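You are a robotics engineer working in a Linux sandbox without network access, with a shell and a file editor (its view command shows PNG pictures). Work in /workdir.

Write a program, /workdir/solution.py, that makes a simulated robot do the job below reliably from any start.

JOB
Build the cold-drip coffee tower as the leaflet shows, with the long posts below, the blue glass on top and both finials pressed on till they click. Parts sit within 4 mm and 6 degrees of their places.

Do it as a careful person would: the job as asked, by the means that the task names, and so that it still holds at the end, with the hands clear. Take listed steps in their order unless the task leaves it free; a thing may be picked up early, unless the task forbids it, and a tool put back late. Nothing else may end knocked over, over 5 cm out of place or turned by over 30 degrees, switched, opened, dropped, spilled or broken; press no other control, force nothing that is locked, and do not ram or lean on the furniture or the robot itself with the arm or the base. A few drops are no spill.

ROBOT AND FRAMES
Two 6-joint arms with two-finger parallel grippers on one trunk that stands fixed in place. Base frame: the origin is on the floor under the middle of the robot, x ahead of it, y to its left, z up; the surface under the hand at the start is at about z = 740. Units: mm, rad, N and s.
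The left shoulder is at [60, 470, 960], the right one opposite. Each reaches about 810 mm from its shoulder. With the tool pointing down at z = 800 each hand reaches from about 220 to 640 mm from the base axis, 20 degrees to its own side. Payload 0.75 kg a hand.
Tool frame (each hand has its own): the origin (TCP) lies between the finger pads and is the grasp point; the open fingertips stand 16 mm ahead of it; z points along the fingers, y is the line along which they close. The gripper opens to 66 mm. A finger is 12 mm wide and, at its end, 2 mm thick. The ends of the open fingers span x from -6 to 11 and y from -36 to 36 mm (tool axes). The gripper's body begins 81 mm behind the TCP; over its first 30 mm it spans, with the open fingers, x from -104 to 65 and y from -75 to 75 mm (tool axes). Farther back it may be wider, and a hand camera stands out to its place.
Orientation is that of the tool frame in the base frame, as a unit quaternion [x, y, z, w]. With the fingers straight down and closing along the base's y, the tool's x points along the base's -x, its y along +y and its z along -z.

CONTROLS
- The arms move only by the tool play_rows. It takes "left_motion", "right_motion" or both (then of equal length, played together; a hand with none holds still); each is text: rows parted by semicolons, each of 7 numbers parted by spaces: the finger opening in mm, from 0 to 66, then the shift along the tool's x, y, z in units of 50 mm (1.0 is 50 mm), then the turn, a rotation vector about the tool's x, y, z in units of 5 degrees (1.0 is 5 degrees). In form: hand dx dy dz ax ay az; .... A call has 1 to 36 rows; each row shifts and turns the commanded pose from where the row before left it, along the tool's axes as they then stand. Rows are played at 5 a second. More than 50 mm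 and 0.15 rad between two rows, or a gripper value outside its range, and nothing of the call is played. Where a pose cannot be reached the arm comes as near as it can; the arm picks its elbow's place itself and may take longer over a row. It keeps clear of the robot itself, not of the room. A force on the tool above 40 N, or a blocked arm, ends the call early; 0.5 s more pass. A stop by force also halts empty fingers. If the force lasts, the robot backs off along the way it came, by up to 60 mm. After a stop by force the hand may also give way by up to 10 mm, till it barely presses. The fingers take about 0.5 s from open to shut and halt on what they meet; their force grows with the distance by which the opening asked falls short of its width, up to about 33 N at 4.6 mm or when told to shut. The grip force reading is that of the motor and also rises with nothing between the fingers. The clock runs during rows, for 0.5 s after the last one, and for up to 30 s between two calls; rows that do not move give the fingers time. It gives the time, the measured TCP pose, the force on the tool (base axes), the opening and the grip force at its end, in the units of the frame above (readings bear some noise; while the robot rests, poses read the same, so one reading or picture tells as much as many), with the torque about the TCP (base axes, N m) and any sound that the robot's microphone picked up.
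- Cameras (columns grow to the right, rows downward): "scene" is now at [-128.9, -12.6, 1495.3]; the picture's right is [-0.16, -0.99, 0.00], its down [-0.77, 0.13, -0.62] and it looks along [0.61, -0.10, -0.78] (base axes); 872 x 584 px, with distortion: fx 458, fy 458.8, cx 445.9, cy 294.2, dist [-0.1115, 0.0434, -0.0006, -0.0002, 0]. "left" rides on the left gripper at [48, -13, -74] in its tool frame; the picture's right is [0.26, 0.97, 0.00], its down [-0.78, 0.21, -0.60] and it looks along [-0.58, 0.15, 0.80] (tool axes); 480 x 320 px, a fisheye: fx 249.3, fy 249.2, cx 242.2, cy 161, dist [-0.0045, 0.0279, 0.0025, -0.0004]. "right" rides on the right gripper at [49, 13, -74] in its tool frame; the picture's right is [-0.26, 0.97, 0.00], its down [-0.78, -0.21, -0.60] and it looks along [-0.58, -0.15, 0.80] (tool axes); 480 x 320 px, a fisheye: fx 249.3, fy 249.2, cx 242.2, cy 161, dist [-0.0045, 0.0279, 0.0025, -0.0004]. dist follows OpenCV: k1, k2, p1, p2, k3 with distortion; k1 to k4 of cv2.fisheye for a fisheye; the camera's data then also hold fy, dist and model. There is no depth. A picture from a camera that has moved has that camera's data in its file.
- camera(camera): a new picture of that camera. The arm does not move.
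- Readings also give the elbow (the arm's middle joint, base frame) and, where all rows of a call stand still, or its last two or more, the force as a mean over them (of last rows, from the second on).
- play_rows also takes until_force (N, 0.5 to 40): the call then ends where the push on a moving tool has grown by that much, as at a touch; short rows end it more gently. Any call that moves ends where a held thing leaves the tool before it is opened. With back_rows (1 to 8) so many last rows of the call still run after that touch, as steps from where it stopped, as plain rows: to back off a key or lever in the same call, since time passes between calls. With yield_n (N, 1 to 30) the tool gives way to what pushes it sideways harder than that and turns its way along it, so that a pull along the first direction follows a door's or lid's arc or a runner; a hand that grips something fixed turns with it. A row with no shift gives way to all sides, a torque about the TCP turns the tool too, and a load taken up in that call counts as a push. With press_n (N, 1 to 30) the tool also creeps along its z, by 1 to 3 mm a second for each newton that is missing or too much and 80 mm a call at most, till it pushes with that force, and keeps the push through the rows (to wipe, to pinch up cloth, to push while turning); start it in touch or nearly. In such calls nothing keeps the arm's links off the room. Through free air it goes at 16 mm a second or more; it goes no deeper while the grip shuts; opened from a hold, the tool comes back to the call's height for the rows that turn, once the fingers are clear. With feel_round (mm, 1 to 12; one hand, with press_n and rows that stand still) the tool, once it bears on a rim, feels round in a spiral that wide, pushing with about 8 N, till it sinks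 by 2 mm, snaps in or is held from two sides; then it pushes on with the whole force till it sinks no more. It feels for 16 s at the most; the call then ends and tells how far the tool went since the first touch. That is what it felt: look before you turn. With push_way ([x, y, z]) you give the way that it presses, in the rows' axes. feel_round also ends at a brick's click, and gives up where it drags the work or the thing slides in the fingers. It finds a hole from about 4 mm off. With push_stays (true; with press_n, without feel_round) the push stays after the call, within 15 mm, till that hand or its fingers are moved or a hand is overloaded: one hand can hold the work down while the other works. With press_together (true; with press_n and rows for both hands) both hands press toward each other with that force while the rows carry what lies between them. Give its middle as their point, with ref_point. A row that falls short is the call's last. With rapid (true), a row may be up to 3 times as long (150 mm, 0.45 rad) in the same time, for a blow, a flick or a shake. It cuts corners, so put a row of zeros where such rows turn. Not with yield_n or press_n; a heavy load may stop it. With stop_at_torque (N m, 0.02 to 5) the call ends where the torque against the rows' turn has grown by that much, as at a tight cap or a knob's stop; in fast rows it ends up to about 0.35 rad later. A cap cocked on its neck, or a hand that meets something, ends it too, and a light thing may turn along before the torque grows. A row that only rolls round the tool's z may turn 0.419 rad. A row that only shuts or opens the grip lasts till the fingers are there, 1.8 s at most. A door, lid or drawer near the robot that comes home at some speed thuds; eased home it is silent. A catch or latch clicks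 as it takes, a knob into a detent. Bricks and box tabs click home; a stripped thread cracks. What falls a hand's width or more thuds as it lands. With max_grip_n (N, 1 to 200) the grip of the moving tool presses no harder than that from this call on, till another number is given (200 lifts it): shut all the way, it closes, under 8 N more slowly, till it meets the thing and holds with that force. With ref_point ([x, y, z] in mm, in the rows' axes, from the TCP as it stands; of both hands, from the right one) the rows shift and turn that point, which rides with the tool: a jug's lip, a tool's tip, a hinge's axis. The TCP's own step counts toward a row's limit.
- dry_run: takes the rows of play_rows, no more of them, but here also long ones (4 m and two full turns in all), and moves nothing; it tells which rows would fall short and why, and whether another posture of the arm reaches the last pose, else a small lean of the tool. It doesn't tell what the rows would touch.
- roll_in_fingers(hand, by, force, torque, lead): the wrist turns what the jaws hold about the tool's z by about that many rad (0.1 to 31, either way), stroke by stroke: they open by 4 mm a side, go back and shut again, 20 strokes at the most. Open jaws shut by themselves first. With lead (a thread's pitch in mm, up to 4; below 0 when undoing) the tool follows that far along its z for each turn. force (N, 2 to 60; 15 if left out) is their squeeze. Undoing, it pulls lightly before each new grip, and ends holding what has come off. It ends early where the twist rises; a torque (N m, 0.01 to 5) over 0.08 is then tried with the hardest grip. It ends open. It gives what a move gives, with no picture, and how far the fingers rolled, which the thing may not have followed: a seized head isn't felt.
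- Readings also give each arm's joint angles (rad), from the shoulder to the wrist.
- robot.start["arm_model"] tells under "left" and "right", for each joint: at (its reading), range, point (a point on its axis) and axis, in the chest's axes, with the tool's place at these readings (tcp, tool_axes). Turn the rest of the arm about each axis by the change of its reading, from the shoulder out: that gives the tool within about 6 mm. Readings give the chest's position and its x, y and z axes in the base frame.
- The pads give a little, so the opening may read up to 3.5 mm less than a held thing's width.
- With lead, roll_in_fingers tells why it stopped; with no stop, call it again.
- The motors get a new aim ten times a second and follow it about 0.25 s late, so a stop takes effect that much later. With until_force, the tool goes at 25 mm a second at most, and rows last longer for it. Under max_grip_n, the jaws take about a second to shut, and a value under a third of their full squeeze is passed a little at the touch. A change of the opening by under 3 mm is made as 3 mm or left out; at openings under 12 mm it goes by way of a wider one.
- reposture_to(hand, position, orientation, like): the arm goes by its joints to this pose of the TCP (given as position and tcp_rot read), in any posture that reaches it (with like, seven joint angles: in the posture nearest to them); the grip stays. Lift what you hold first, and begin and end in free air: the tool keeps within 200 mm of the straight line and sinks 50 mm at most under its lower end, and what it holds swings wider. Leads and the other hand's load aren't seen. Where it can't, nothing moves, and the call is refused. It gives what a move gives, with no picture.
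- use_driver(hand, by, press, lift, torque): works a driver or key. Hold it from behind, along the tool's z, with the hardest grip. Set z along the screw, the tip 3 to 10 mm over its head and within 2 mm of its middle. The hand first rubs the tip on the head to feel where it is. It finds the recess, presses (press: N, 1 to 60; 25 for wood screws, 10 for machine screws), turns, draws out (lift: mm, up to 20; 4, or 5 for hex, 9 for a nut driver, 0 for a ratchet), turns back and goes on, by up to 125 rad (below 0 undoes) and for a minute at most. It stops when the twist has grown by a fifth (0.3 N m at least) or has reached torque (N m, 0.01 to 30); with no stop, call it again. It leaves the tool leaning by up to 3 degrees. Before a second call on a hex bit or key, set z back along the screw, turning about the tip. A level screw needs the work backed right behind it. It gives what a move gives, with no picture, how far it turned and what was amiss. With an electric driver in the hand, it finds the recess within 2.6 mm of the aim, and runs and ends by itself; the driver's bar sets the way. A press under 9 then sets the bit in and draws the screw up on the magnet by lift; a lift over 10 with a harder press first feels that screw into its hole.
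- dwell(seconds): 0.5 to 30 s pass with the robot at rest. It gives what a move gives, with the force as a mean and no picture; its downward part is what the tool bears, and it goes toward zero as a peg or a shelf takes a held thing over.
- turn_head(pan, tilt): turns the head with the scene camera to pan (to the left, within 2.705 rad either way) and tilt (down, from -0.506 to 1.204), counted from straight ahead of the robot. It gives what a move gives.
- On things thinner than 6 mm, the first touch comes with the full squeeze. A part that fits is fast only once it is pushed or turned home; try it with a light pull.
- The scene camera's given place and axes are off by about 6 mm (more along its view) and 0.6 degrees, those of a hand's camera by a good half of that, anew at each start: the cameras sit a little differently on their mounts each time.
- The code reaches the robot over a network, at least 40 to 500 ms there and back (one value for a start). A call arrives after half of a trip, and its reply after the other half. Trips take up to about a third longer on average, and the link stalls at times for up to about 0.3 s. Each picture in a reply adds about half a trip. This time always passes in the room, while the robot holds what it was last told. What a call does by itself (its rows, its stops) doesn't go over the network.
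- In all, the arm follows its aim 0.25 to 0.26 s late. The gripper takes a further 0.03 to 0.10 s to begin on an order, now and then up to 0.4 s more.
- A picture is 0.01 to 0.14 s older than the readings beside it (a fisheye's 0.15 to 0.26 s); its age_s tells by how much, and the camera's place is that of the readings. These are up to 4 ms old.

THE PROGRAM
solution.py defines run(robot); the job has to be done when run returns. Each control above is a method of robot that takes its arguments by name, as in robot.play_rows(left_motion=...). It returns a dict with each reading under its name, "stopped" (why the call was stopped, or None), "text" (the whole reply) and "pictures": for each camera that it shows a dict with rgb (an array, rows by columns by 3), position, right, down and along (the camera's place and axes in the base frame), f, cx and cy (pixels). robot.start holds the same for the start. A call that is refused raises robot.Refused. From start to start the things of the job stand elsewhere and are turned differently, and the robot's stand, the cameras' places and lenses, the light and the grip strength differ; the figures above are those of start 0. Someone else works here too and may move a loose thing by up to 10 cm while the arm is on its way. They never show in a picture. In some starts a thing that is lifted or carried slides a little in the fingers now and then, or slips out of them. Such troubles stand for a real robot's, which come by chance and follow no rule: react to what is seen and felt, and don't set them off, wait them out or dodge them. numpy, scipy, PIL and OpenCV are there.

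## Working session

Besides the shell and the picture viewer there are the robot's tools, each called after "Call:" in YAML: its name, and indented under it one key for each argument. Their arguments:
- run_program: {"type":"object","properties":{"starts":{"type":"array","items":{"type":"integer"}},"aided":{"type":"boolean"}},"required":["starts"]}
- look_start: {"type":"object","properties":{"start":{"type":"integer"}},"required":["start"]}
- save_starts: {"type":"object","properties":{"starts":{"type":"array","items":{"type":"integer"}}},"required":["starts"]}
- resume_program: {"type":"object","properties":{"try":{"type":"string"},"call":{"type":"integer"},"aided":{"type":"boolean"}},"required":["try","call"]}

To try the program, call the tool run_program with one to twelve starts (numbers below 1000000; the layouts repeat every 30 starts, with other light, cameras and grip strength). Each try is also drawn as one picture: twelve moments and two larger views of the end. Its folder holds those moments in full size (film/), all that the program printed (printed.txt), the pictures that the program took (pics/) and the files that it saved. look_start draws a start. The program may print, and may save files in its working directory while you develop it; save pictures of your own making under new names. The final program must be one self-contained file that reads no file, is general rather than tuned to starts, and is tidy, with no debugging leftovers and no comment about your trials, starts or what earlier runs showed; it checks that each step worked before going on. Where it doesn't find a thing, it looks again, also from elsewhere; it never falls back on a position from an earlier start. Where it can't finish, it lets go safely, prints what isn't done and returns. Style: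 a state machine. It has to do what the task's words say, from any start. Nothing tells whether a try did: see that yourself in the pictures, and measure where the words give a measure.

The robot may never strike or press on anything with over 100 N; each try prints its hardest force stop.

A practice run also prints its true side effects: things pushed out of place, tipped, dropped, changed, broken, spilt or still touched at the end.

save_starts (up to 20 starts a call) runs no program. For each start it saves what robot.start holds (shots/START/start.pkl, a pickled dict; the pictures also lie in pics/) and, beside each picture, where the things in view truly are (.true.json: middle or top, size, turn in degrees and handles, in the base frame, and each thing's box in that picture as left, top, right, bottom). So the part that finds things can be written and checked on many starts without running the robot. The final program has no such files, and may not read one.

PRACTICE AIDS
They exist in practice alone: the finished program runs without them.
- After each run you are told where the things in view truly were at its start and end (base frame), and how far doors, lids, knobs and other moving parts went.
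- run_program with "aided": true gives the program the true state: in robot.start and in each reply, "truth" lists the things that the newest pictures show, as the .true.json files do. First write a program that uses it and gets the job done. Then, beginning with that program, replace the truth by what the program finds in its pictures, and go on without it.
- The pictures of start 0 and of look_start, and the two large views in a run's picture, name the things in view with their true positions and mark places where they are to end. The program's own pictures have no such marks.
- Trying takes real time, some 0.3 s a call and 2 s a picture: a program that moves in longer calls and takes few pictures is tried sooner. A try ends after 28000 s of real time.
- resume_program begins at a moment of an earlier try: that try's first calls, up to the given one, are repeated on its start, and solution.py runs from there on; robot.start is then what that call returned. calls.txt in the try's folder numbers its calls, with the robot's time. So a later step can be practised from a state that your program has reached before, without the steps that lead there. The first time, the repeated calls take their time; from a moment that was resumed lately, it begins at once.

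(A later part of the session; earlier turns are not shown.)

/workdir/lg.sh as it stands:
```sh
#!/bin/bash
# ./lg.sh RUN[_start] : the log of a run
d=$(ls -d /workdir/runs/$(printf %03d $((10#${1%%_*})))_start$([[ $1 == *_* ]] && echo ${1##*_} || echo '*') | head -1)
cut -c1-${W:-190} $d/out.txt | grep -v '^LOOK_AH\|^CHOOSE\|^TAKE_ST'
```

Call:
run_program:
  starts: [128,158,104,105,106,107,108,109,110,111,112,113]

```text
start 128: the program ran to its end; ended at 696 s after 383 calls; force stops 0; side effects: none; picture: runs/061_start128/film.png
truly, at the start (base frame, mm): iron tower base middle [421.0, -69.0, 759.0], turned -6.0 degrees; long post middle [483.0, 239.0, 817.0], turned -95.0 degrees; short post middle [475.0, 140.0, 797.0], turned -95.0 degrees; wooden bridge middle [283.0, 296.0, 746.0], turned -125.0 degrees; long post middle [479.0, 189.0, 817.0], turned -95.0 degrees; short post middle [471.0, 90.0, 797.0], turned -95.0 degrees; wooden bridge middle [603.0, 67.0, 746.0], turned 66.0 degrees; small carafe middle [379.0, -274.0, 778.0], turned -9.0 degrees; amber brewing glass middle [590.0, -155.0, 769.0], turned -89.0 degrees; stemmed filter middle [279.0, -152.0, 774.0], turned 96.0 degrees; blue water glass middle [578.0, -311.0, 780.0], turned -95.0 degrees; wooden lid middle [266.0, -347.0, 755.0], turned -24.0 degrees; brass finial middle [369.0, 123.0, 752.0], turned 21.0 degrees; brass finial middle [204.0, -191.0, 752.0], turned -51.0 degrees; peg board middle [477.0, 165.0, 752.0], turned -95.0 degrees
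truly, at the end (base frame, mm): iron tower base middle [421.0, -69.0, 759.0], turned -6.0 degrees; long post middle [353.0, -62.0, 827.0], turned -119.0 degrees; short post middle [489.0, -77.0, 924.0], turned -108.0 degrees; wooden bridge middle [422.0, -69.0, 871.0], turned -6.0 degrees; long post middle [489.0, -76.0, 827.0], turned -42.0 degrees; short post middle [354.0, -62.0, 924.0], turned -108.0 degrees; wooden bridge middle [421.0, -70.0, 954.0], turned -6.0 degrees; small carafe middle [421.0, -69.0, 798.0], turned 9.0 degrees; amber brewing glass middle [422.0, -68.0, 886.0], turned -78.0 degrees; stemmed filter middle [422.0, -69.0, 895.0], turned 89.0 degrees; blue water glass middle [421.0, -69.0, 980.0], turned -66.0 degrees; wooden lid middle [421.0, -70.0, 1028.0], turned -90.0 degrees; brass finial middle [489.0, -77.0, 973.0], turned 14.0 degrees; brass finial middle [354.0, -62.0, 973.0], turned -177.0 degrees; juice beaker middle [345.0, 805.0, 773.0], turned -90.0 degrees
the tower is built

start 158: the program ran to its end; ended at 807 s after 431 calls; force stops 0; side effects: none; picture: runs/061_start158/film.png
truly, at the start (base frame, mm): iron tower base middle [421.0, -69.0, 759.0], turned -6.0 degrees; long post middle [483.0, 239.0, 817.0], turned -95.0 degrees; short post middle [475.0, 140.0, 797.0], turned -95.0 degrees; wooden bridge middle [283.0, 296.0, 746.0], turned -125.0 degrees; long post middle [479.0, 189.0, 817.0], turned -95.0 degrees; short post middle [471.0, 90.0, 797.0], turned -95.0 degrees; wooden bridge middle [603.0, 67.0, 746.0], turned 66.0 degrees; small carafe middle [379.0, -274.0, 778.0], turned -9.0 degrees; amber brewing glass middle [590.0, -155.0, 769.0], turned -89.0 degrees; stemmed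 filter middle [279.0, -152.0, 774.0], turned 96.0 degrees; blue water glass middle [578.0, -311.0, 780.0], turned -95.0 degrees; wooden lid middle [266.0, -347.0, 755.0], turned -24.0 degrees; brass finial middle [369.0, 123.0, 752.0], turned 21.0 degrees; brass finial middle [204.0, -191.0, 752.0], turned -51.0 degrees; peg board middle [477.0, 165.0, 752.0], turned -95.0 degrees; coffee tower leaflet middle [755.0, -361.0, 873.0], turned -93.0 degrees
truly, at the end (base frame, mm): iron tower base middle [421.0, -69.0, 759.0], turned -6.0 degrees; long post middle [353.0, -62.0, 827.0], turned -119.0 degrees; short post middle [489.0, -76.0, 924.0], turned -120.0 degrees; wooden bridge middle [421.0, -69.0, 871.0], turned -6.0 degrees; long post middle [489.0, -76.0, 827.0], turned -43.0 degrees; short post middle [354.0, -62.0, 924.0], turned -109.0 degrees; wooden bridge middle [421.0, -69.0, 954.0], turned -6.0 degrees; small carafe middle [421.0, -69.0, 798.0], turned 10.0 degrees; amber brewing glass middle [422.0, -68.0, 886.0], turned -77.0 degrees; stemmed filter middle [422.0, -69.0, 895.0], turned 84.0 degrees; blue water glass middle [422.0, -69.0, 980.0], turned -65.0 degrees; wooden lid middle [423.0, -70.0, 1028.0], turned -89.0 degrees; brass finial middle [489.0, -76.0, 973.0], turned 9.0 degrees; brass finial middle [354.0, -62.0, 973.0], turned -81.0 degrees; juice beaker middle [345.0, 805.0, 773.0], turned -90.0 degrees
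trouble: the carafe is not home
trouble: the finial is not where it was
the tower is built

start 104: the program ran to its end; ended at 642 s after 365 calls; force stops 0; side effects: none; picture: runs/061_start104/film.png
truly, at the start (base frame, mm): iron tower base middle [478.0, 93.0, 759.0], turned -179.0 degrees; long post middle [422.0, 381.0, 817.0], turned -81.0 degrees; short post middle [437.0, 282.0, 797.0], turned -81.0 degrees; wooden bridge middle [232.0, 328.0, 746.0], turned -85.0 degrees; long post middle [429.0, 332.0, 817.0], turned -81.0 degrees; short post middle [445.0, 233.0, 797.0], turned -81.0 degrees; wooden bridge middle [334.0, 256.0, 746.0], turned -88.0 degrees; small carafe middle [400.0, -335.0, 778.0], turned 96.0 degrees; amber brewing glass middle [304.0, 95.0, 769.0], turned -79.0 degrees; stemmed filter middle [447.0, -46.0, 774.0], turned 180.0 degrees; blue water glass middle [276.0, -143.0, 780.0], turned -43.0 degrees; wooden lid middle [213.0, 72.0, 755.0], turned 121.0 degrees; brass finial middle [403.0, -51.0, 752.0], turned -176.0 degrees; brass finial middle [478.0, -215.0, 752.0], turned -99.0 degrees; peg board middle [433.0, 307.0, 752.0], turned -81.0 degrees
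truly, at the end (base frame, mm): iron tower base middle [478.0, 93.0, 759.0], turned -179.0 degrees; long post middle [410.0, 92.0, 827.0], turned -111.0 degrees; short post middle [411.0, 93.0, 924.0], turned -102.0 degrees; wooden bridge middle [479.0, 93.0, 954.0], turned 1.0 degrees; long post middle [546.0, 94.0, 827.0], turned -89.0 degrees; short post middle [546.0, 94.0, 924.0], turned -59.0 degrees; wooden bridge middle [479.0, 92.0, 871.0], turned 1.0 degrees; small carafe middle [479.0, 93.0, 798.0], turned 130.0 degrees; amber brewing glass middle [480.0, 92.0, 886.0], turned -60.0 degrees; stemmed filter middle [479.0, 91.0, 895.0], turned 150.0 degrees; blue water glass middle [479.0, 93.0, 980.0], turned -18.0 degrees; wooden lid middle [478.0, 94.0, 1028.0], turned -130.0 degrees; brass finial middle [546.0, 94.0, 973.0], turned 172.0 degrees; brass finial middle [411.0, 93.0, 973.0], turned -70.0 degrees; peg board middle [433.0, 306.0, 752.0], turned -81.0 degrees
the tower is built

start 105: the program ran to its end; ended at 805 s after 418 calls; force stops 0; side effects: none; picture: runs/061_start105/film.png
truly, at the start (base frame, mm): iron tower base middle [497.0, -92.0, 759.0], turned -92.0 degrees; long post middle [635.0, 57.0, 817.0], turned -95.0 degrees; short post middle [625.0, -42.0, 797.0], turned -95.0 degrees; wooden bridge middle [311.0, 86.0, 746.0], turned 69.0 degrees; long post middle [630.0, 8.0, 817.0], turned -95.0 degrees; short post middle [621.0, -92.0, 797.0], turned -95.0 degrees; wooden bridge middle [480.0, 153.0, 746.0], turned -82.0 degrees; small carafe middle [522.0, -260.0, 778.0], turned -110.0 degrees; amber brewing glass middle [465.0, -392.0, 769.0], turned -108.0 degrees; stemmed filter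 middle [388.0, -114.0, 774.0], turned -14.0 degrees; blue water glass middle [663.0, -195.0, 780.0], turned 78.0 degrees; wooden lid middle [348.0, -346.0, 755.0], turned 142.0 degrees; brass finial middle [314.0, -155.0, 752.0], turned 52.0 degrees; brass finial middle [402.0, -231.0, 752.0], turned -66.0 degrees
truly, at the end (base frame, mm): iron tower base middle [497.0, -92.0, 759.0], turned -92.0 degrees; long post middle [500.0, -24.0, 827.0], turned -109.0 degrees; short post middle [499.0, -24.0, 924.0], turned -29.0 degrees; wooden bridge middle [497.0, -91.0, 871.0], turned 88.0 degrees; long post middle [495.0, -160.0, 827.0], turned 178.0 degrees; short post middle [495.0, -160.0, 924.0], turned -138.0 degrees; wooden bridge middle [498.0, -92.0, 954.0], turned -92.0 degrees; small carafe middle [498.0, -93.0, 798.0], turned -93.0 degrees; amber brewing glass middle [497.0, -90.0, 886.0], turned -61.0 degrees; stemmed filter middle [496.0, -91.0, 895.0], turned -22.0 degrees; blue water glass middle [497.0, -92.0, 980.0], turned 102.0 degrees; wooden lid middle [496.0, -92.0, 1028.0], turned 153.0 degrees; brass finial middle [499.0, -24.0, 973.0], turned 68.0 degrees; brass finial middle [495.0, -160.0, 973.0], turned -31.0 degrees; juice beaker middle [395.0, 755.0, 773.0], turned -90.0 degrees; auger middle [390.0, 845.0, 778.0], turned -90.0 degrees
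the tower is built

start 106: the program ran to its end; ended at 1202 s after 598 calls; force stops 0; side effects: none; picture: runs/061_start106/film.png
truly, at the start (base frame, mm): iron tower base middle [492.0, -4.0, 759.0], turned 52.0 degrees; long post middle [527.0, 291.0, 817.0], turned -59.0 degrees; short post middle [578.0, 205.0, 797.0], turned -59.0 degrees; wooden bridge middle [313.0, 176.0, 746.0], turned -72.0 degrees; long post middle [553.0, 248.0, 817.0], turned -59.0 degrees; short post middle [604.0, 162.0, 797.0], turned -59.0 degrees; wooden bridge middle [430.0, 210.0, 746.0], turned -90.0 degrees; small carafe middle [542.0, -288.0, 778.0], turned 177.0 degrees; amber brewing glass middle [537.0, -197.0, 769.0], turned -116.0 degrees; stemmed filter middle [317.0, -265.0, 774.0], turned -33.0 degrees; blue water glass middle [396.0, -428.0, 780.0], turned -129.0 degrees; wooden lid middle [437.0, -204.0, 755.0], turned 56.0 degrees; brass finial middle [324.0, -157.0, 752.0], turned -84.0 degrees; brass finial middle [340.0, -201.0, 752.0], turned -143.0 degrees; juice beaker middle [395.0, 855.0, 773.0], turned -90.0 degrees; auger middle [390.0, 945.0, 778.0], turned -90.0 degrees
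truly, at the end (base frame, mm): iron tower base middle [492.0, -4.0, 759.0], turned 52.0 degrees; long post middle [450.0, -58.0, 827.0], turned -104.0 degrees; short post middle [533.0, 50.0, 924.0], turned -78.0 degrees; wooden bridge middle [493.0, -4.0, 871.0], turned -127.0 degrees; long post middle [533.0, 50.0, 827.0], turned -74.0 degrees; short post middle [450.0, -58.0, 924.0], turned -98.0 degrees; wooden bridge middle [491.0, -3.0, 954.0], turned -127.0 degrees; small carafe middle [492.0, -4.0, 798.0], turned -154.0 degrees; amber brewing glass middle [492.0, -4.0, 886.0], turned -76.0 degrees; stemmed filter middle [492.0, -3.0, 895.0], turned 49.0 degrees; blue water glass middle [396.0, -428.0, 780.0], turned -129.0 degrees; wooden lid middle [437.0, -204.0, 755.0], turned 56.0 degrees; brass finial middle [533.0, 50.0, 973.0], turned -67.0 degrees; brass finial middle [543.0, -340.0, 751.0], turned 138.0 degrees
trouble: the right arm stopped: stopped in row 5 (right hand): the held thing left the tool; the commanded pose is now the measured one
not done: finial, blue glass, lid

start 107: the program ran to its end; ended at 798 s after 408 calls; force stops 0; side effects: none; picture: runs/061_start107/film.png
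truly, at the start (base frame, mm): iron tower base middle [508.0, 51.0, 759.0], turned 33.0 degrees; long post middle [467.0, 343.0, 817.0], turned -88.0 degrees; short post middle [471.0, 243.0, 797.0], turned -88.0 degrees; wooden bridge middle [265.0, 229.0, 746.0], turned -86.0 degrees; long post middle [469.0, 293.0, 817.0], turned -88.0 degrees; short post middle [473.0, 193.0, 797.0], turned -88.0 degrees; wooden bridge middle [373.0, 315.0, 746.0], turned -97.0 degrees; small carafe middle [465.0, -156.0, 778.0], turned -92.0 degrees; amber brewing glass middle [438.0, -326.0, 769.0], turned -139.0 degrees; stemmed filter middle [344.0, -277.0, 774.0], turned 132.0 degrees; blue water glass middle [566.0, -242.0, 780.0], turned -21.0 degrees; wooden lid middle [246.0, 91.0, 755.0], turned -91.0 degrees; brass finial middle [335.0, 67.0, 752.0], turned -11.0 degrees; brass finial middle [337.0, -52.0, 752.0], turned 47.0 degrees; peg board middle [470.0, 268.0, 752.0], turned -88.0 degrees
truly, at the end (base frame, mm): iron tower base middle [508.0, 51.0, 759.0], turned 33.0 degrees; long post middle [566.0, 88.0, 827.0], turned -93.0 degrees; short post middle [566.0, 88.0, 924.0], turned -74.0 degrees; wooden bridge middle [508.0, 52.0, 954.0], turned 33.0 degrees; long post middle [451.0, 14.0, 827.0], turned -118.0 degrees; short post middle [451.0, 15.0, 924.0], turned -105.0 degrees; wooden bridge middle [509.0, 51.0, 871.0], turned -148.0 degrees; small carafe middle [509.0, 51.0, 798.0], turned 12.0 degrees; amber brewing glass middle [510.0, 52.0, 886.0], turned -112.0 degrees; stemmed filter middle [510.0, 53.0, 895.0], turned 145.0 degrees; blue water glass middle [508.0, 52.0, 980.0], turned 12.0 degrees; wooden lid middle [508.0, 51.0, 1028.0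], turned 31.0 degrees; brass finial middle [451.0, 15.0, 973.0], turned -27.0 degrees; brass finial middle [566.0, 88.0, 973.0], turned 66.0 degrees
trouble: the filter is not where it was
the tower is built

start 108: the program ran to its end; ended at 759 s after 426 calls; force stops 0; side effects: none; picture: runs/061_start108/film.png
truly, at the start (base frame, mm): iron tower base middle [485.0, 35.0, 759.0], turned -76.0 degrees; long post middle [518.0, 354.0, 817.0], turned -58.0 degrees; short post middle [571.0, 269.0, 797.0], turned -58.0 degrees; wooden bridge middle [238.0, 236.0, 746.0], turned -93.0 degrees; long post middle [544.0, 311.0, 817.0], turned -58.0 degrees; short post middle [597.0, 227.0, 797.0], turned -58.0 degrees; wooden bridge middle [401.0, 305.0, 746.0], turned 92.0 degrees; small carafe middle [436.0, -174.0, 778.0], turned -53.0 degrees; amber brewing glass middle [230.0, -104.0, 769.0], turned -159.0 degrees; stemmed filter middle [294.0, -230.0, 774.0], turned 38.0 degrees; blue water glass middle [557.0, -234.0, 780.0], turned 0.0 degrees; wooden lid middle [357.0, -83.0, 755.0], turned -4.0 degrees; brass finial middle [240.0, 79.0, 752.0], turned 89.0 degrees; brass finial middle [292.0, -18.0, 752.0], turned -15.0 degrees; peg board middle [558.0, 290.0, 752.0], turned -58.0 degrees
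truly, at the end (base frame, mm): iron tower base middle [485.0, 35.0, 759.0], turned -76.0 degrees; long post middle [469.0, 101.0, 827.0], turned -77.0 degrees; short post middle [469.0, 101.0, 924.0], turned -76.0 degrees; wooden bridge middle [485.0, 35.0, 954.0], turned 104.0 degrees; long post middle [501.0, -32.0, 827.0], turned -89.0 degrees; short post middle [500.0, -32.0, 924.0], turned -58.0 degrees; wooden bridge middle [484.0, 35.0, 871.0], turned 104.0 degrees; small carafe middle [485.0, 34.0, 798.0], turned -69.0 degrees; amber brewing glass middle [485.0, 35.0, 886.0], turned -79.0 degrees; stemmed filter middle [486.0, 34.0, 895.0], turned 52.0 degrees; blue water glass middle [485.0, 34.0, 980.0], turned 31.0 degrees; wooden lid middle [484.0, 33.0, 1028.0], turned 9.0 degrees; brass finial middle [500.0, -32.0, 973.0], turned 10.0 degrees; brass finial middle [469.0, 101.0, 973.0], turned 8.0 degrees
trouble: the left arm stopped: stopped in row 4 (left hand): the held thing left the tool; the commanded pose is now the measured one
the tower is built

start 109: the program ran to its end; ended at 681 s after 387 calls; force stops 0; side effects: none; picture: runs/061_start109/film.png
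truly, at the start (base frame, mm): iron tower base middle [521.0, 14.0, 759.0], turned 172.0 degrees; long post middle [533.0, 325.0, 817.0], turned -94.0 degrees; short post middle [526.0, 226.0, 797.0], turned -94.0 degrees; wooden bridge middle [319.0, 365.0, 746.0], turned -78.0 degrees; long post middle [529.0, 275.0, 817.0], turned -94.0 degrees; short post middle [522.0, 176.0, 797.0], turned -94.0 degrees; wooden bridge middle [430.0, 260.0, 746.0], turned -90.0 degrees; small carafe middle [531.0, -200.0, 778.0], turned 6.0 degrees; amber brewing glass middle [315.0, -69.0, 769.0], turned 42.0 degrees; stemmed filter middle [471.0, -97.0, 774.0], turned -97.0 degrees; blue water glass middle [491.0, -295.0, 780.0], turned 47.0 degrees; wooden lid middle [372.0, -167.0, 755.0], turned -33.0 degrees; brass finial middle [366.0, 92.0, 752.0], turned 42.0 degrees; brass finial middle [603.0, 222.0, 752.0], turned -11.0 degrees; peg board middle [527.0, 251.0, 752.0], turned -94.0 degrees
truly, at the end (base frame, mm): iron tower base middle [521.0, 14.0, 759.0], turned 172.0 degrees; long post middle [454.0, 24.0, 827.0], turned -128.0 degrees; short post middle [588.0, 6.0, 924.0], turned -116.0 degrees; wooden bridge middle [521.0, 16.0, 954.0], turned 172.0 degrees; long post middle [589.0, 6.0, 827.0], turned 149.0 degrees; short post middle [453.0, 24.0, 924.0], turned -110.0 degrees; wooden bridge middle [522.0, 15.0, 871.0], turned -8.0 degrees; small carafe middle [522.0, 14.0, 798.0], turned 77.0 degrees; amber brewing glass middle [522.0, 14.0, 886.0], turned 64.0 degrees; stemmed filter middle [523.0, 15.0, 895.0], turned -38.0 degrees; blue water glass middle [522.0, 15.0, 980.0], turned 70.0 degrees; wooden lid middle [522.0, 15.0, 1028.0], turned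 -34.0 degrees; brass finial middle [588.0, 6.0, 973.0], turned 47.0 degrees; brass finial middle [453.0, 24.0, 973.0], turned -24.0 degrees
the tower is built

start 110: the program ran to its end; ended at 853 s after 458 calls; force stops 0; side effects: none; picture: runs/061_start110/film.png
truly, at the start (base frame, mm): iron tower base middle [520.0, -73.0, 759.0], turned 4.0 degrees; long post middle [492.0, 180.0, 817.0], turned -70.0 degrees; short post middle [527.0, 86.0, 797.0], turned -70.0 degrees; wooden bridge middle [248.0, 11.0, 746.0], turned -84.0 degrees; long post middle [510.0, 133.0, 817.0], turned -70.0 degrees; short post middle [544.0, 40.0, 797.0], turned -70.0 degrees; wooden bridge middle [392.0, 146.0, 746.0], turned -82.0 degrees; small carafe middle [345.0, -353.0, 778.0], turned 38.0 degrees; amber brewing glass middle [623.0, -211.0, 769.0], turned -28.0 degrees; stemmed filter middle [425.0, -295.0, 774.0], turned 166.0 degrees; blue water glass middle [501.0, -399.0, 780.0], turned -161.0 degrees; wooden lid middle [374.0, -516.0, 755.0], turned 153.0 degrees; brass finial middle [462.0, -188.0, 752.0], turned 24.0 degrees; brass finial middle [312.0, -204.0, 752.0], turned 14.0 degrees; peg board middle [518.0, 110.0, 752.0], turned -70.0 degrees
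truly, at the end (base frame, mm): iron tower base middle [520.0, -73.0, 759.0], turned 4.0 degrees; long post middle [588.0, -68.0, 827.0], turned -63.0 degrees; short post middle [589.0, -68.0, 924.0], turned -51.0 degrees; wooden bridge middle [521.0, -72.0, 871.0], turned -176.0 degrees; long post middle [452.0, -77.0, 827.0], turned -85.0 degrees; short post middle [453.0, -77.0, 924.0], turned -90.0 degrees; wooden bridge middle [521.0, -72.0, 954.0], turned -176.0 degrees; small carafe middle [521.0, -72.0, 798.0], turned 36.0 degrees; amber brewing glass middle [521.0, -73.0, 886.0], turned -7.0 degrees; stemmed filter middle [522.0, -73.0, 895.0], turned 164.0 degrees; blue water glass middle [522.0, -73.0, 980.0], turned -128.0 degrees; wooden lid middle [521.0, -73.0, 1028.0], turned -149.0 degrees; brass finial middle [589.0, -68.0, 973.0], turned 32.0 degrees; brass finial middle [453.0, -77.0, 973.0], turned 5.0 degrees; juice beaker middle [345.0, 755.0, 773.0], turned -90.0 degrees; auger middle [340.0, 845.0, 778.0], turned -90.0 degrees
trouble: the bridge does not go in
the tower is built

start 111: the program ran to its end; ended at 738 s after 431 calls; force stops 0; side effects: none; picture: runs/061_start111/film.png
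truly, at the start (base frame, mm): iron tower base middle [557.0, -35.0, 759.0], turned 4.0 degrees; long post middle [512.0, 257.0, 817.0], turned -81.0 degrees; short post middle [527.0, 159.0, 797.0], turned -81.0 degrees; wooden bridge middle [308.0, 206.0, 746.0], turned -97.0 degrees; long post middle [519.0, 208.0, 817.0], turned -81.0 degrees; short post middle [535.0, 109.0, 797.0], turned -81.0 degrees; wooden bridge middle [415.0, 190.0, 746.0], turned -93.0 degrees; small carafe middle [516.0, -216.0, 778.0], turned -77.0 degrees; amber brewing glass middle [371.0, -195.0, 769.0], turned -124.0 degrees; stemmed filter middle [293.0, -135.0, 774.0], turned -75.0 degrees; blue water glass middle [522.0, -372.0, 780.0], turned 180.0 degrees; wooden lid middle [338.0, 41.0, 755.0], turned -14.0 degrees; brass finial middle [617.0, 72.0, 752.0], turned -74.0 degrees; brass finial middle [343.0, -104.0, 752.0], turned 96.0 degrees; peg board middle [523.0, 183.0, 752.0], turned -81.0 degrees
truly, at the end (base frame, mm): iron tower base middle [557.0, -35.0, 759.0], turned 4.0 degrees; long post middle [625.0, -31.0, 827.0], turned -99.0 degrees; short post middle [625.0, -31.0, 924.0], turned -99.0 degrees; wooden bridge middle [558.0, -36.0, 871.0], turned -177.0 degrees; long post middle [489.0, -39.0, 827.0], turned -107.0 degrees; short post middle [489.0, -39.0, 924.0], turned -117.0 degrees; wooden bridge middle [558.0, -35.0, 954.0], turned 4.0 degrees; small carafe middle [558.0, -35.0, 798.0], turned -85.0 degrees; amber brewing glass middle [558.0, -35.0, 886.0], turned -125.0 degrees; stemmed filter middle [557.0, -36.0, 895.0], turned -94.0 degrees; blue water glass middle [558.0, -34.0, 980.0], turned -152.0 degrees; wooden lid middle [558.0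, -34.0, 1028.0], turned -34.0 degrees; brass finial middle [489.0, -39.0, 973.0], turned -94.0 degrees; brass finial middle [625.0, -31.0, 973.0], turned 83.0 degrees
trouble: the left arm stopped: stopped in row 5 (left hand): the held thing left the tool; the commanded pose is now the measured one
the tower is built

start 112: the program ran to its end; ended at 636 s after 369 calls; force stops 0; side effects: none; picture: runs/061_start112/film.png
truly, at the start (base frame, mm): iron tower base middle [383.0, -144.0, 759.0], turned 1.0 degrees; long post middle [517.0, 204.0, 817.0], turned -88.0 degrees; short post middle [520.0, 104.0, 797.0], turned -88.0 degrees; wooden bridge middle [312.0, 151.0, 746.0], turned -95.0 degrees; long post middle [518.0, 154.0, 817.0], turned -88.0 degrees; short post middle [522.0, 54.0, 797.0], turned -88.0 degrees; wooden bridge middle [417.0, 81.0, 746.0], turned -86.0 degrees; small carafe middle [481.0, -353.0, 778.0], turned 119.0 degrees; amber brewing glass middle [330.0, -426.0, 769.0], turned 169.0 degrees; stemmed filter middle [540.0, -126.0, 774.0], turned -159.0 degrees; blue water glass middle [619.0, -380.0, 780.0], turned -129.0 degrees; wooden lid middle [298.0, -255.0, 755.0], turned 74.0 degrees; brass finial middle [588.0, 42.0, 752.0], turned -119.0 degrees; brass finial middle [648.0, -138.0, 752.0], turned 30.0 degrees; peg board middle [519.0, 129.0, 752.0], turned -88.0 degrees
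truly, at the end (base frame, mm): iron tower base middle [383.0, -144.0, 759.0], turned 1.0 degrees; long post middle [315.0, -145.0, 827.0], turned -126.0 degrees; short post middle [451.0, -144.0, 924.0], turned -129.0 degrees; wooden bridge middle [384.0, -144.0, 871.0], turned -179.0 degrees; long post middle [451.0, -144.0, 827.0], turned -47.0 degrees; short post middle [315.0, -145.0, 924.0], turned -91.0 degrees; wooden bridge middle [384.0, -145.0, 954.0], turned -180.0 degrees; small carafe middle [383.0, -144.0, 798.0], turned 149.0 degrees; amber brewing glass middle [383.0, -143.0, 886.0], turned -154.0 degrees; stemmed filter middle [382.0, -144.0, 895.0], turned -110.0 degrees; blue water glass middle [385.0, -145.0, 980.0], turned -94.0 degrees; wooden lid middle [384.0, -145.0, 1028.0], turned 98.0 degrees; brass finial middle [315.0, -145.0, 973.0], turned -137.0 degrees; brass finial middle [451.0, -144.0, 973.0], turned 37.0 degrees; juice beaker middle [395.0, 755.0, 773.0], turned -90.0 degrees; auger middle [390.0, 845.0, 778.0], turned -90.0 degrees
the tower is built

start 113: the program ran to its end; ended at 743 s after 416 calls; force stops 0; side effects: none; picture: runs/061_start113/film.png
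truly, at the start (base frame, mm): iron tower base middle [468.0, -77.0, 759.0], turned 176.0 degrees; long post middle [520.0, 177.0, 817.0], turned -68.0 degrees; short post middle [557.0, 84.0, 797.0], turned -68.0 degrees; wooden bridge middle [265.0, 67.0, 746.0], turned -73.0 degrees; long post middle [539.0, 130.0, 817.0], turned -68.0 degrees; short post middle [576.0, 38.0, 797.0], turned -68.0 degrees; wooden bridge middle [396.0, 127.0, 746.0], turned -77.0 degrees; small carafe middle [510.0, -323.0, 778.0], turned -6.0 degrees; amber brewing glass middle [634.0, -146.0, 769.0], turned -18.0 degrees; stemmed filter middle [433.0, -290.0, 774.0], turned -152.0 degrees; blue water glass middle [473.0, -197.0, 780.0], turned -121.0 degrees; wooden lid middle [236.0, -190.0, 755.0], turned -115.0 degrees; brass finial middle [233.0, 247.0, 752.0], turned 4.0 degrees; brass finial middle [338.0, -319.0, 752.0], turned 33.0 degrees; peg board middle [548.0, 107.0, 752.0], turned -68.0 degrees
truly, at the end (base frame, mm): iron tower base middle [468.0, -77.0, 759.0], turned 176.0 degrees; long post middle [400.0, -73.0, 827.0], turned -94.0 degrees; short post middle [400.0, -73.0, 924.0], turned -88.0 degrees; wooden bridge middle [467.0, -77.0, 871.0], turned 176.0 degrees; long post middle [536.0, -82.0, 827.0], turned -147.0 degrees; short post middle [536.0, -82.0, 924.0], turned -40.0 degrees; wooden bridge middle [468.0, -77.0, 954.0], turned 176.0 degrees; small carafe middle [467.0, -77.0, 798.0], turned 39.0 degrees; amber brewing glass middle [468.0, -77.0, 886.0], turned -16.0 degrees; stemmed filter middle [467.0, -78.0, 895.0], turned -131.0 degrees; blue water glass middle [469.0, -78.0, 980.0], turned -104.0 degrees; wooden lid middle [468.0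, -79.0, 1028.0], turned 175.0 degrees; brass finial middle [536.0, -82.0, 973.0], turned 138.0 degrees; brass finial middle [400.0, -73.0, 973.0], turned 177.0 degrees; juice beaker middle [345.0, 755.0, 773.0], turned -90.0 degrees; auger middle [340.0, 845.0, 778.0], turned -90.0 degrees
trouble: the right arm stopped: stopped (right hand): the held thing left the tool; the commanded pose is now the measured one
the tower is built
```

```bash
cd /workdir; W=170 ./lg.sh 61_106 | tail -150
```

```text
   484 958s mv R to [ 532. -337.  758.] err [-0.3 -0.7  0.3] dq [-2 -1  2  4  1 -9] F [-5 -2  5] w 40.0 g 0
GRASP [10] call 484 t 958 real 2746 
   486 961s mv R to [ 533. -336.  783.] err [1.3 0.2 0.4] dq [ 1 -1  0 -1 -7  5] F [ 3  1 -5] w 20.3 g 32
   487 look R finia 89 | mean 94 of 5 
CARRY [10] call 487 t 961 real 2753 
   488 963s mv R to [ 531. -336.  781.] err [-0.9  0.5 -0.8] dq [ 0  0  5  6 -4 -5] F [-6 -1  1] w 20.3 g 32
SET_DOWN [10] call 488 t 963 real 2756 
   489 look R finia 79 off [-1.4 -0.3 20.3] (1.4) sig [0.8 0.5 1.2] lean 85.5 inhand [ 0.7 -0.5  3.1] | mean 93 of 5 
   490 965s mv R to [ 531. -336.  765.] err [-0.6  0.8 -0.9] dq [ 3  2 -2 -5  2  7] F [2 0 2] w 20.3 g 32
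   491 look R finia 78 off [-0.6 -0.1  4.4] (0.6) sig [0.7 0.5 1. ] lean 87.4 inhand [ 0.5 -0.6  3.6] | mean 91 of 5 
   492 967s mv R to [ 531. -336.  758.] err [0.8 1.1 0.3] dq [ 2  2 -5 -3  3  6] F [-5 -1  1] w 20.3 g 32
   494 970s mv R to [ 525. -345.  812.] err [-0.3 -0.4 -1.8] dq [-1  3  1  2 -3 -3] F [ 5  1 -4] w 40.3 g 0
   495 look S finia 100 | mean 93 of 15 
      find finial scene fallen True was [ 551.3 -323.2  749.7] 100 -> 100 False cpu 0.0
COMB [10] call 495 t 970 real 2772 
   497 982s mv R to [ 528. -328.  862.] err [-0.4  0.7 -0.5] dq [-1  0  2  5 -2 -2] F [1 0 3] w 66.0 g 0
   498 look R finia 95 | mean 91 of 4 
      find finial right fallen True was [ 551.5 -323.6  749.7] 95 -> 95 False cpu 0.0
   499 look S finia 100 | mean 94 of 16 
APPROACH [10] call 499 t 982 real 2799 finial right pitch 75 w 21 side -1 stop [ 550.4 -324.   749.7] at [ 551.6 -323.6  749.7]
   500 999s mv R to [ 526. -346.  811.] err [ 1.2  1.1 -0.3] dq [ 2  3 -3  1 -3 -2] F [ 8  1 -3] w 40.0 g 0
   501 look R finia 92 | mean 97 of 5 
      find finial right fallen True was [ 551.5 -323.6  749.7] 92 -> 92 False cpu 0.0
   502 1001s mv R to [ 530. -340.  782.] err [ 0.6 -0.4 -0.1] dq [-1  1 -2  1  0  0] F [-4 -1  2] w 40.0 g 0
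   503 look R finia 92 | mean 96 of 5 
      find finial right fallen True was [ 551.5 -323.7  749.7] 92 -> 92 False cpu 0.0
   504 1003s mv R to [ 533. -336.  758.] err [0.2 1.4 0.3] dq [ 2 -1  2  3 -4 -2] F [-6 -1  5] w 40.0 g 0
   505 1004s mv R to [ 533. -336.  758.] err [0.7 1.  0.3] dq [ 3  2 -5 -5  3  7] F [-6 -1  2] w 40.0 g 0
GRASP [10] call 505 t 1004 real 2823 
   507 1007s mv R to [ 533. -335.  783.] err [ 0.7 -0.3  0.4] dq [-1 -1  0 -1 -2  3] F [ 3  0 -5] w 20.3 g 32
   508 look R finia 90 | mean 95 of 5 
CARRY [10] call 508 t 1007 real 2828 
   509 1009s mv R to [ 532. -335.  780.] err [-0.4  0.4 -1. ] dq [ 0  0  6  5 -9 -2] F [1 0 1] w 20.3 g 32
SET_DOWN [10] call 509 t 1009 real 2831 
   510 look R finia 66 off [-1.1 -0.7 20. ] (1.4) sig [0.8 0.5 1.2] lean 84.8 inhand [-0.7 -0.4  2.5] | mean 90 of 5 
   511 1011s mv R to [ 532. -336.  764.] err [-0.3 -0.3 -0. ] dq [-1  1 -2 -2  5  1] F [1 0 2] w 20.3 g 32
   512 look R finia 79 off [-0.9 -1.3  5. ] (1.6) sig [0.7 0.5 1. ] lean 87.9 inhand [-1.  -0.5  3.3] | mean 89 of 5 
   513 1013s mv R to [ 532. -336.  758.] err [-0.7 -0.9 -0.1] dq [-3 -2  4  5 -2 -7] F [-7 -1  2] w 20.3 g 32
   515 1016s mv R to [ 523. -346.  812.] err [-0.7  0.5 -0.7] dq [ 1  1  1  1  0 -4] F [ 6  0 -5] w 40.3 g 0
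   516 look S finia 100 | mean 94 of 15 
      find finial scene fallen True was [ 549.9 -325.4  749.7] 100 -> 100 False cpu 0.0
COMB [10] call 516 t 1016 real 2845 
   518 1028s mv R to [ 527. -330.  862.] err [ 0.2 -0.2  0.8] dq [ 0 -1 -2  0  2  0] F [0 0 3] w 66.0 g 0
   519 look R finia 90 | mean 92 of 4 
      find finial right fallen True was [ 550.1 -325.4  749.7] 90 -> 90 False cpu 0.0
   520 look S finia 100 | mean 94 of 16 
APPROACH [10] call 520 t 1028 real 2871 finial right pitch 75 w 21 side -1 stop [ 550.4 -324.   749.7] at [ 550.2 -325.5  749.7]
   521 1045s mv R to [ 524. -348.  811.] err [1.1 0.1 0.7] dq [-2  0 -1  5 -2 -4] F [ 8  0 -3] w 40.0 g 0
   522 look R finia 92 | mean 98 of 5 
      find finial right fallen True was [ 550.1 -325.5  749.7] 92 -> 92 False cpu 0.0
   523 1047s mv R to [ 528. -342.  782.] err [-0.2 -0.9  0.2] dq [ -3  -2   3   5  -2 -10] F [-5 -1  2] w 40.0 g 0
   524 look R finia 94 | mean 95 of 5 
      find finial right fallen True was [ 550.2 -325.6  749.7] 94 -> 94 False cpu 0.0
   525 1049s mv R to [ 531. -337.  758.] err [0.3 0.  0.5] dq [ 0 -1 -1 -1  2  0] F [-5 -2  3] w 40.0 g 0
GRASP [10] call 525 t 1049 real 2893 
   527 1052s mv R to [ 532. -337.  783.] err [ 0.1  0.2 -0.7] dq [ 0  3 -4  1  4 -2] F [ 0  0 -5] w 20.3 g 32
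   528 look R finia 85 | mean 94 of 5 
CARRY [10] call 528 t 1052 real 2899 
   529 1054s mv R to [ 531. -336.  781.] err [ 0.8 -0.3 -0.3] dq [-2  2 -2  3 -2 -8] F [-5 -2  2] w 20.3 g 32
SET_DOWN [10] call 529 t 1054 real 2902 
   530 look R finia 83 off [ 0.4 -1.3 20.8] (1.4) sig [0.8 0.5 1.2] lean 85.1 inhand [ 0.1 -0.4  2.8] | mean 93 of 5 
   531 1056s mv R to [ 531. -336.  764.] err [0.5 1.9 0.2] dq [ 3  2 -6  0  5  2] F [1 1 3] w 20.3 g 32
   532 look R finia 78 off [0.1 1.  5.1] (1.1) sig [0.7 0.5 1. ] lean 87.9 inhand [-0.2 -0.5  3.6] | mean 90 of 5 
   533 1057s mv R to [ 532. -336.  758.] err [1.1 0.4 0.1] dq [ 1  1 -3 -3 -2  4] F [-6  0  2] w 20.3 g 33
   535 1061s mv R to [ 524. -346.  812.] err [0.8 0.9 0.8] dq [  4   1  -7 -11   5  17] F [ 7  1 -5] w 40.3 g 0
   536 look S finia 100 | mean 94 of 15 
      find finial scene fallen True was [ 552.2 -324.5  749.7] 100 -> 100 False cpu 0.0
COMB [10] call 536 t 1061 real 2917 
   538 1072s mv R to [ 529. -330.  862.] err [ 0.5  0.1 -0. ] dq [-1  4 -7  2  6 -2] F [1 0 3] w 66.0 g 0
   539 look R finia 95 | mean 92 of 4 
      find finial right fallen True was [ 552.2 -324.5  749.7] 95 -> 95 False cpu 0.0
   540 look S finia 100 | mean 95 of 16 
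APPROACH [10] call 540 t 1072 real 2939 finial right pitch 75 w 21 side -1 stop [ 550.4 -324.   749.7] at [ 552.3 -324.6  749.7]
   541 1086s mv R to [ 526. -347.  811.] err [1.  0.8 0.8] dq [ 3  1 -5 -5  2  5] F [ 8  1 -3] w 40.0 g 0
   542 look R finia 94 | mean 97 of 5 
      find finial right fallen True was [ 552.1 -324.6  749.7] 94 -> 94 False cpu 0.0
   543 1088s mv R to [ 530. -341.  782.] err [1.2 1.2 1.1] dq [ 2 -1 -1  3 -4 -6] F [-4 -1  4] w 40.0 g 0
   544 look R finia 94 | mean 98 of 5 
      find finial right fallen True was [ 552.2 -324.7  749.7] 94 -> 94 False cpu 0.0
   545 1091s mv R to [ 534. -336.  758.] err [0.1 0.1 0.5] dq [ 0 -1  0 -1  0  4] F [-7 -2  4] w 40.0 g 0
GRASP [10] call 545 t 1091 real 2958 
   547 1093s mv R to [ 535. -336.  783.] err [1.6 0.3 0.5] dq [ 0  0 -1  1 -6  4] F [ 4  0 -5] w 20.3 g 32
   548 look R finia 85 | mean 94 of 5 
CARRY [10] call 548 t 1093 real 2963 
   549 1095s mv R to [ 532. -336.  780.] err [-1.3 -0.3  0.1] dq [-1 -1  2  1  4 -1] F [ 4  0 -2] w 20.3 g 32
SET_DOWN [10] call 549 t 1095 real 2966 
   550 look R finia 82 off [-1.7 -0.8 20.9] (1.9) sig [0.8 0.5 1.2] lean 84.7 inhand [-0.1 -0.5  2.6] | mean 94 of 5 
   551 1098s mv R to [ 531. -336.  764.] err [ 0.3 -0.5  0.4] dq [ 0 -2  1 -4 -3  7] F [1 0 2] w 20.3 g 32
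   552 look R finia 81 off [ 0.1 -1.4  5.4] (1.4) sig [0.7 0.5 1. ] lean 88.0 inhand [-0.5 -0.5  3.3] | mean 92 of 5 
   553 1099s mv R to [ 532. -336.  758.] err [-1.1 -0.6 -0.1] dq [-1 -2  4  0  0  3] F [-6 -2  2] w 20.3 g 32
   555 1103s mv R to [ 522. -345.  812.] err [-0.1 -0.2 -0.5] dq [-1  2 -2  2  3  1] F [ 6  0 -3] w 40.3 g 0
   556 look S finia 100 | mean 93 of 14 
      find finial scene fallen True was [ 549.3 -325.2  749.7] 100 -> 100 False cpu 0.0
COMB [10] call 556 t 1103 real 2980 
   558 1114s mv R to [ 526. -330.  862.] err [0.6 0.2 0.5] dq [ 1  2 -5 -2  4  3] F [1 1 3] w 66.0 g 0
   559 look R finia 93 | mean 95 of 4 
      find finial right fallen True was [ 549.7 -325.5  749.7] 93 -> 93 False cpu 0.0
   560 look S finia 100 | mean 94 of 16 
APPROACH [10] call 560 t 1114 real 3005 finial right pitch 75 w 21 side -1 stop [ 550.4 -324.   749.7] at [ 549.8 -325.4  749.7]
   561 1131s mv R to [ 524. -348.  811.] err [ 0.1 -0.2  0.4] dq [-2 -1  1  5 -1 -6] F [ 8  1 -2] w 40.0 g 0
   562 look R finia 96 | mean 98 of 5 
      find finial right fallen True was [ 549.9 -325.5  749.7] 96 -> 96 False cpu 0.0
   563 1133s mv R to [ 528. -342.  782.] err [ 0.6 -1.1 -0.2] dq [-3  1 -1  1 -1  1] F [-6 -1  2] w 40.0 g 0
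   564 look R finia 90 | mean 96 of 5 
      find finial right fallen True was [ 549.9 -325.5  749.7] 90 -> 90 False cpu 0.0
   565 1135s mv R to [ 531. -337.  758.] err [ 0.  -1.1  0.5] dq [-2  0 -2 -1  5 -3] F [-6 -2  5] w 39.8 g 0
GRASP [10] call 565 t 1135 real 3028 
   567 1138s mv R to [ 531. -338.  783.] err [ 0.7  0.  -0. ] dq [ 0  1 -2 -2 -1  8] F [ 2  0 -6] w 20.3 g 32
   568 look R finia 86 | mean 93 of 5 
CARRY [10] call 568 t 1138 real 3034 
   569 1140s mv R to [ 531. -336.  780.] err [-0.1 -0.6 -0.1] dq [ 0  1 -3 -7  5  7] F [-6 -1  1] w 20.3 g 32
SET_DOWN [10] call 569 t 1140 real 3037 
   570 look R finia 67 off [-0.5 -1.6 20.8] (1.6) sig [0.8 0.5 1.2] lean 84.6 inhand [ 1.  -0.6  2.2] | mean 90 of 5 
   571 1142s mv R to [ 531. -336.  764.] err [ 0.  -0.1  0.1] dq [ 1 -1  1 -2 -2  7] F [1 0 2] w 20.3 g 32
   572 look R finia 75 off [-0.1 -1.1  5.5] (1.1) sig [0.7 0.5 1. ] lean 87.6 inhand [ 0.8 -0.7  2.7] | mean 90 of 5 
   573 1144s mv R to [ 531. -336.  757.] err [ 0.3 -0.3  0.5] dq [ 0 -2  3  0 -6  1] F [-4 -2  2] w 20.3 g 32
   575 1147s mv R to [ 522. -343.  812.] err [-0.   0.2  0. ] dq [ 0 -1  3  2 -5 -1] F [ 8  2 -4] w 40.3 g 0
   576 look S finia 100 | mean 94 of 14 
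      find finial scene fallen True was [ 550.8 -324.6  749.7] 100 -> 100 False cpu 0.0
COMB [10] call 576 t 1147 real 3050 
   578 1159s mv R to [ 528. -330.  862.] err [ 0.4 -0.4  0.6] dq [-3  2 -6  4  6 -2] F [ 1 -1  3] w 66.0 g 0
   579 look R finia 97 | mean 94 of 4 
      find finial right fallen True was [ 551.2 -324.8  749.7] 97 -> 97 False cpu 0.0
   580 look S finia 100 | mean 95 of 16 
APPROACH [10] call 580 t 1159 real 3073 finial right pitch 75 w 21 side -1 stop [ 550.4 -324.   749.7] at [ 551.2 -324.8  749.7]
   581 1174s mv R to [ 525. -348.  811.] err [ 0.7 -0.5  0.4] dq [-1  0 -1  0  0 -7] F [ 7  1 -2] w 40.0 g 0
   582 look R finia 96 | mean 98 of 5 
      find finial right fallen True was [ 551.2 -324.9  749.7] 96 -> 96 False cpu 0.0
   583 1176s mv R to [ 529. -342.  782.] err [-0.4 -0.8 -0. ] dq [-2  0 -1  0  4 -5] F [-5  0  3] w 40.0 g 0
   584 look R finia 90 | mean 96 of 5 
      find finial right fallen True was [ 551.3 -324.8  749.7] 90 -> 90 False cpu 0.0
   585 1178s mv R to [ 533. -337.  758.] err [ 1.2 -0.2  1.2] dq [ 0 -1 -3 -2  1  4] F [-3 -1  3] w 40.0 g 0
   586 1180s mv R to [ 533. -337.  758.] err [ 1.2 -0.1  0.6] dq [ 0 -1 -1 -3 -5  6] F [ 2 -1  6] w 40.0 g 0
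GRASP [10] call 586 t 1180 real 3097 
   588 1182s mv R to [ 533. -338.  783.] err [0.5 0.1 0.7] dq [ 0  1 -6 -2  8  1] F [ 6  0 -4] w 20.4 g 32
   589 look R finia 75 | mean 91 of 5 
CARRY [10] call 589 t 1182 real 3102 
   590 1185s mv R to [ 531. -335.  779.] err [-0.6  1.1 -0.5] dq [ 3  0  3 -2 -4  2] F [1 0 2] w 20.4 g 32
SET_DOWN [10] call 590 t 1185 real 3106 
   591 look R finia 61 off [-0.8  0.4 20.7] (0.9) sig [0.7 0.5 1.2] lean 85.9 inhand [ 0.8 -0.8  1.5] | mean 88 of 5 
      seek finial 61 -> 77 moved [-0.   0.1  0.1] turned 2.2
   592 1187s mv R to [ 531. -335.  764.] err [-0.8 -0.6 -0.2] dq [ 0 -2  6 -1 -5 -1] F [-5 -1  3] w 20.4 g 32
   593 look R finia 79 off [-1.2 -1.8  4.7] (2.2) sig [0.8 0.5 1.3] lean 86.3 inhand [ 0.5 -0.7  2.4] | mean 85 of 5 
   594 1189s mv R to [ 531. -335.  757.] err [-0.1  0.6  0.2] dq [ 0 -1  1  5 -2 -6] F [0 0 6] w 20.4 g 32
   596 1192s mv R to [ 520. -340.  811.] err [ 0.2 -1.4  0.2] dq [-3  0 -2 -1  4 -1] F [ 7  2 -4] w 40.4 g 0
GIVE_UP [10] call 596 t 1192 real 3120 
   597 1196s mv L to [ 230.  520. 1020.] err [ 1.6 -1.4 -0.2] dq [16  8 -4 -6  1 16] F [2 1 0] w 66.0 g 0
   598 1202s mv R to [ 230. -520. 1020.] err [ 0.3  0.3 -0. ] dq [ 3  2 -1 -1  1  8] F [ 5 -2  1] w 66.0 g 0
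## not done: finial, blue glass, lid
END real 3131 /workdir/runs/061_start106 True
```

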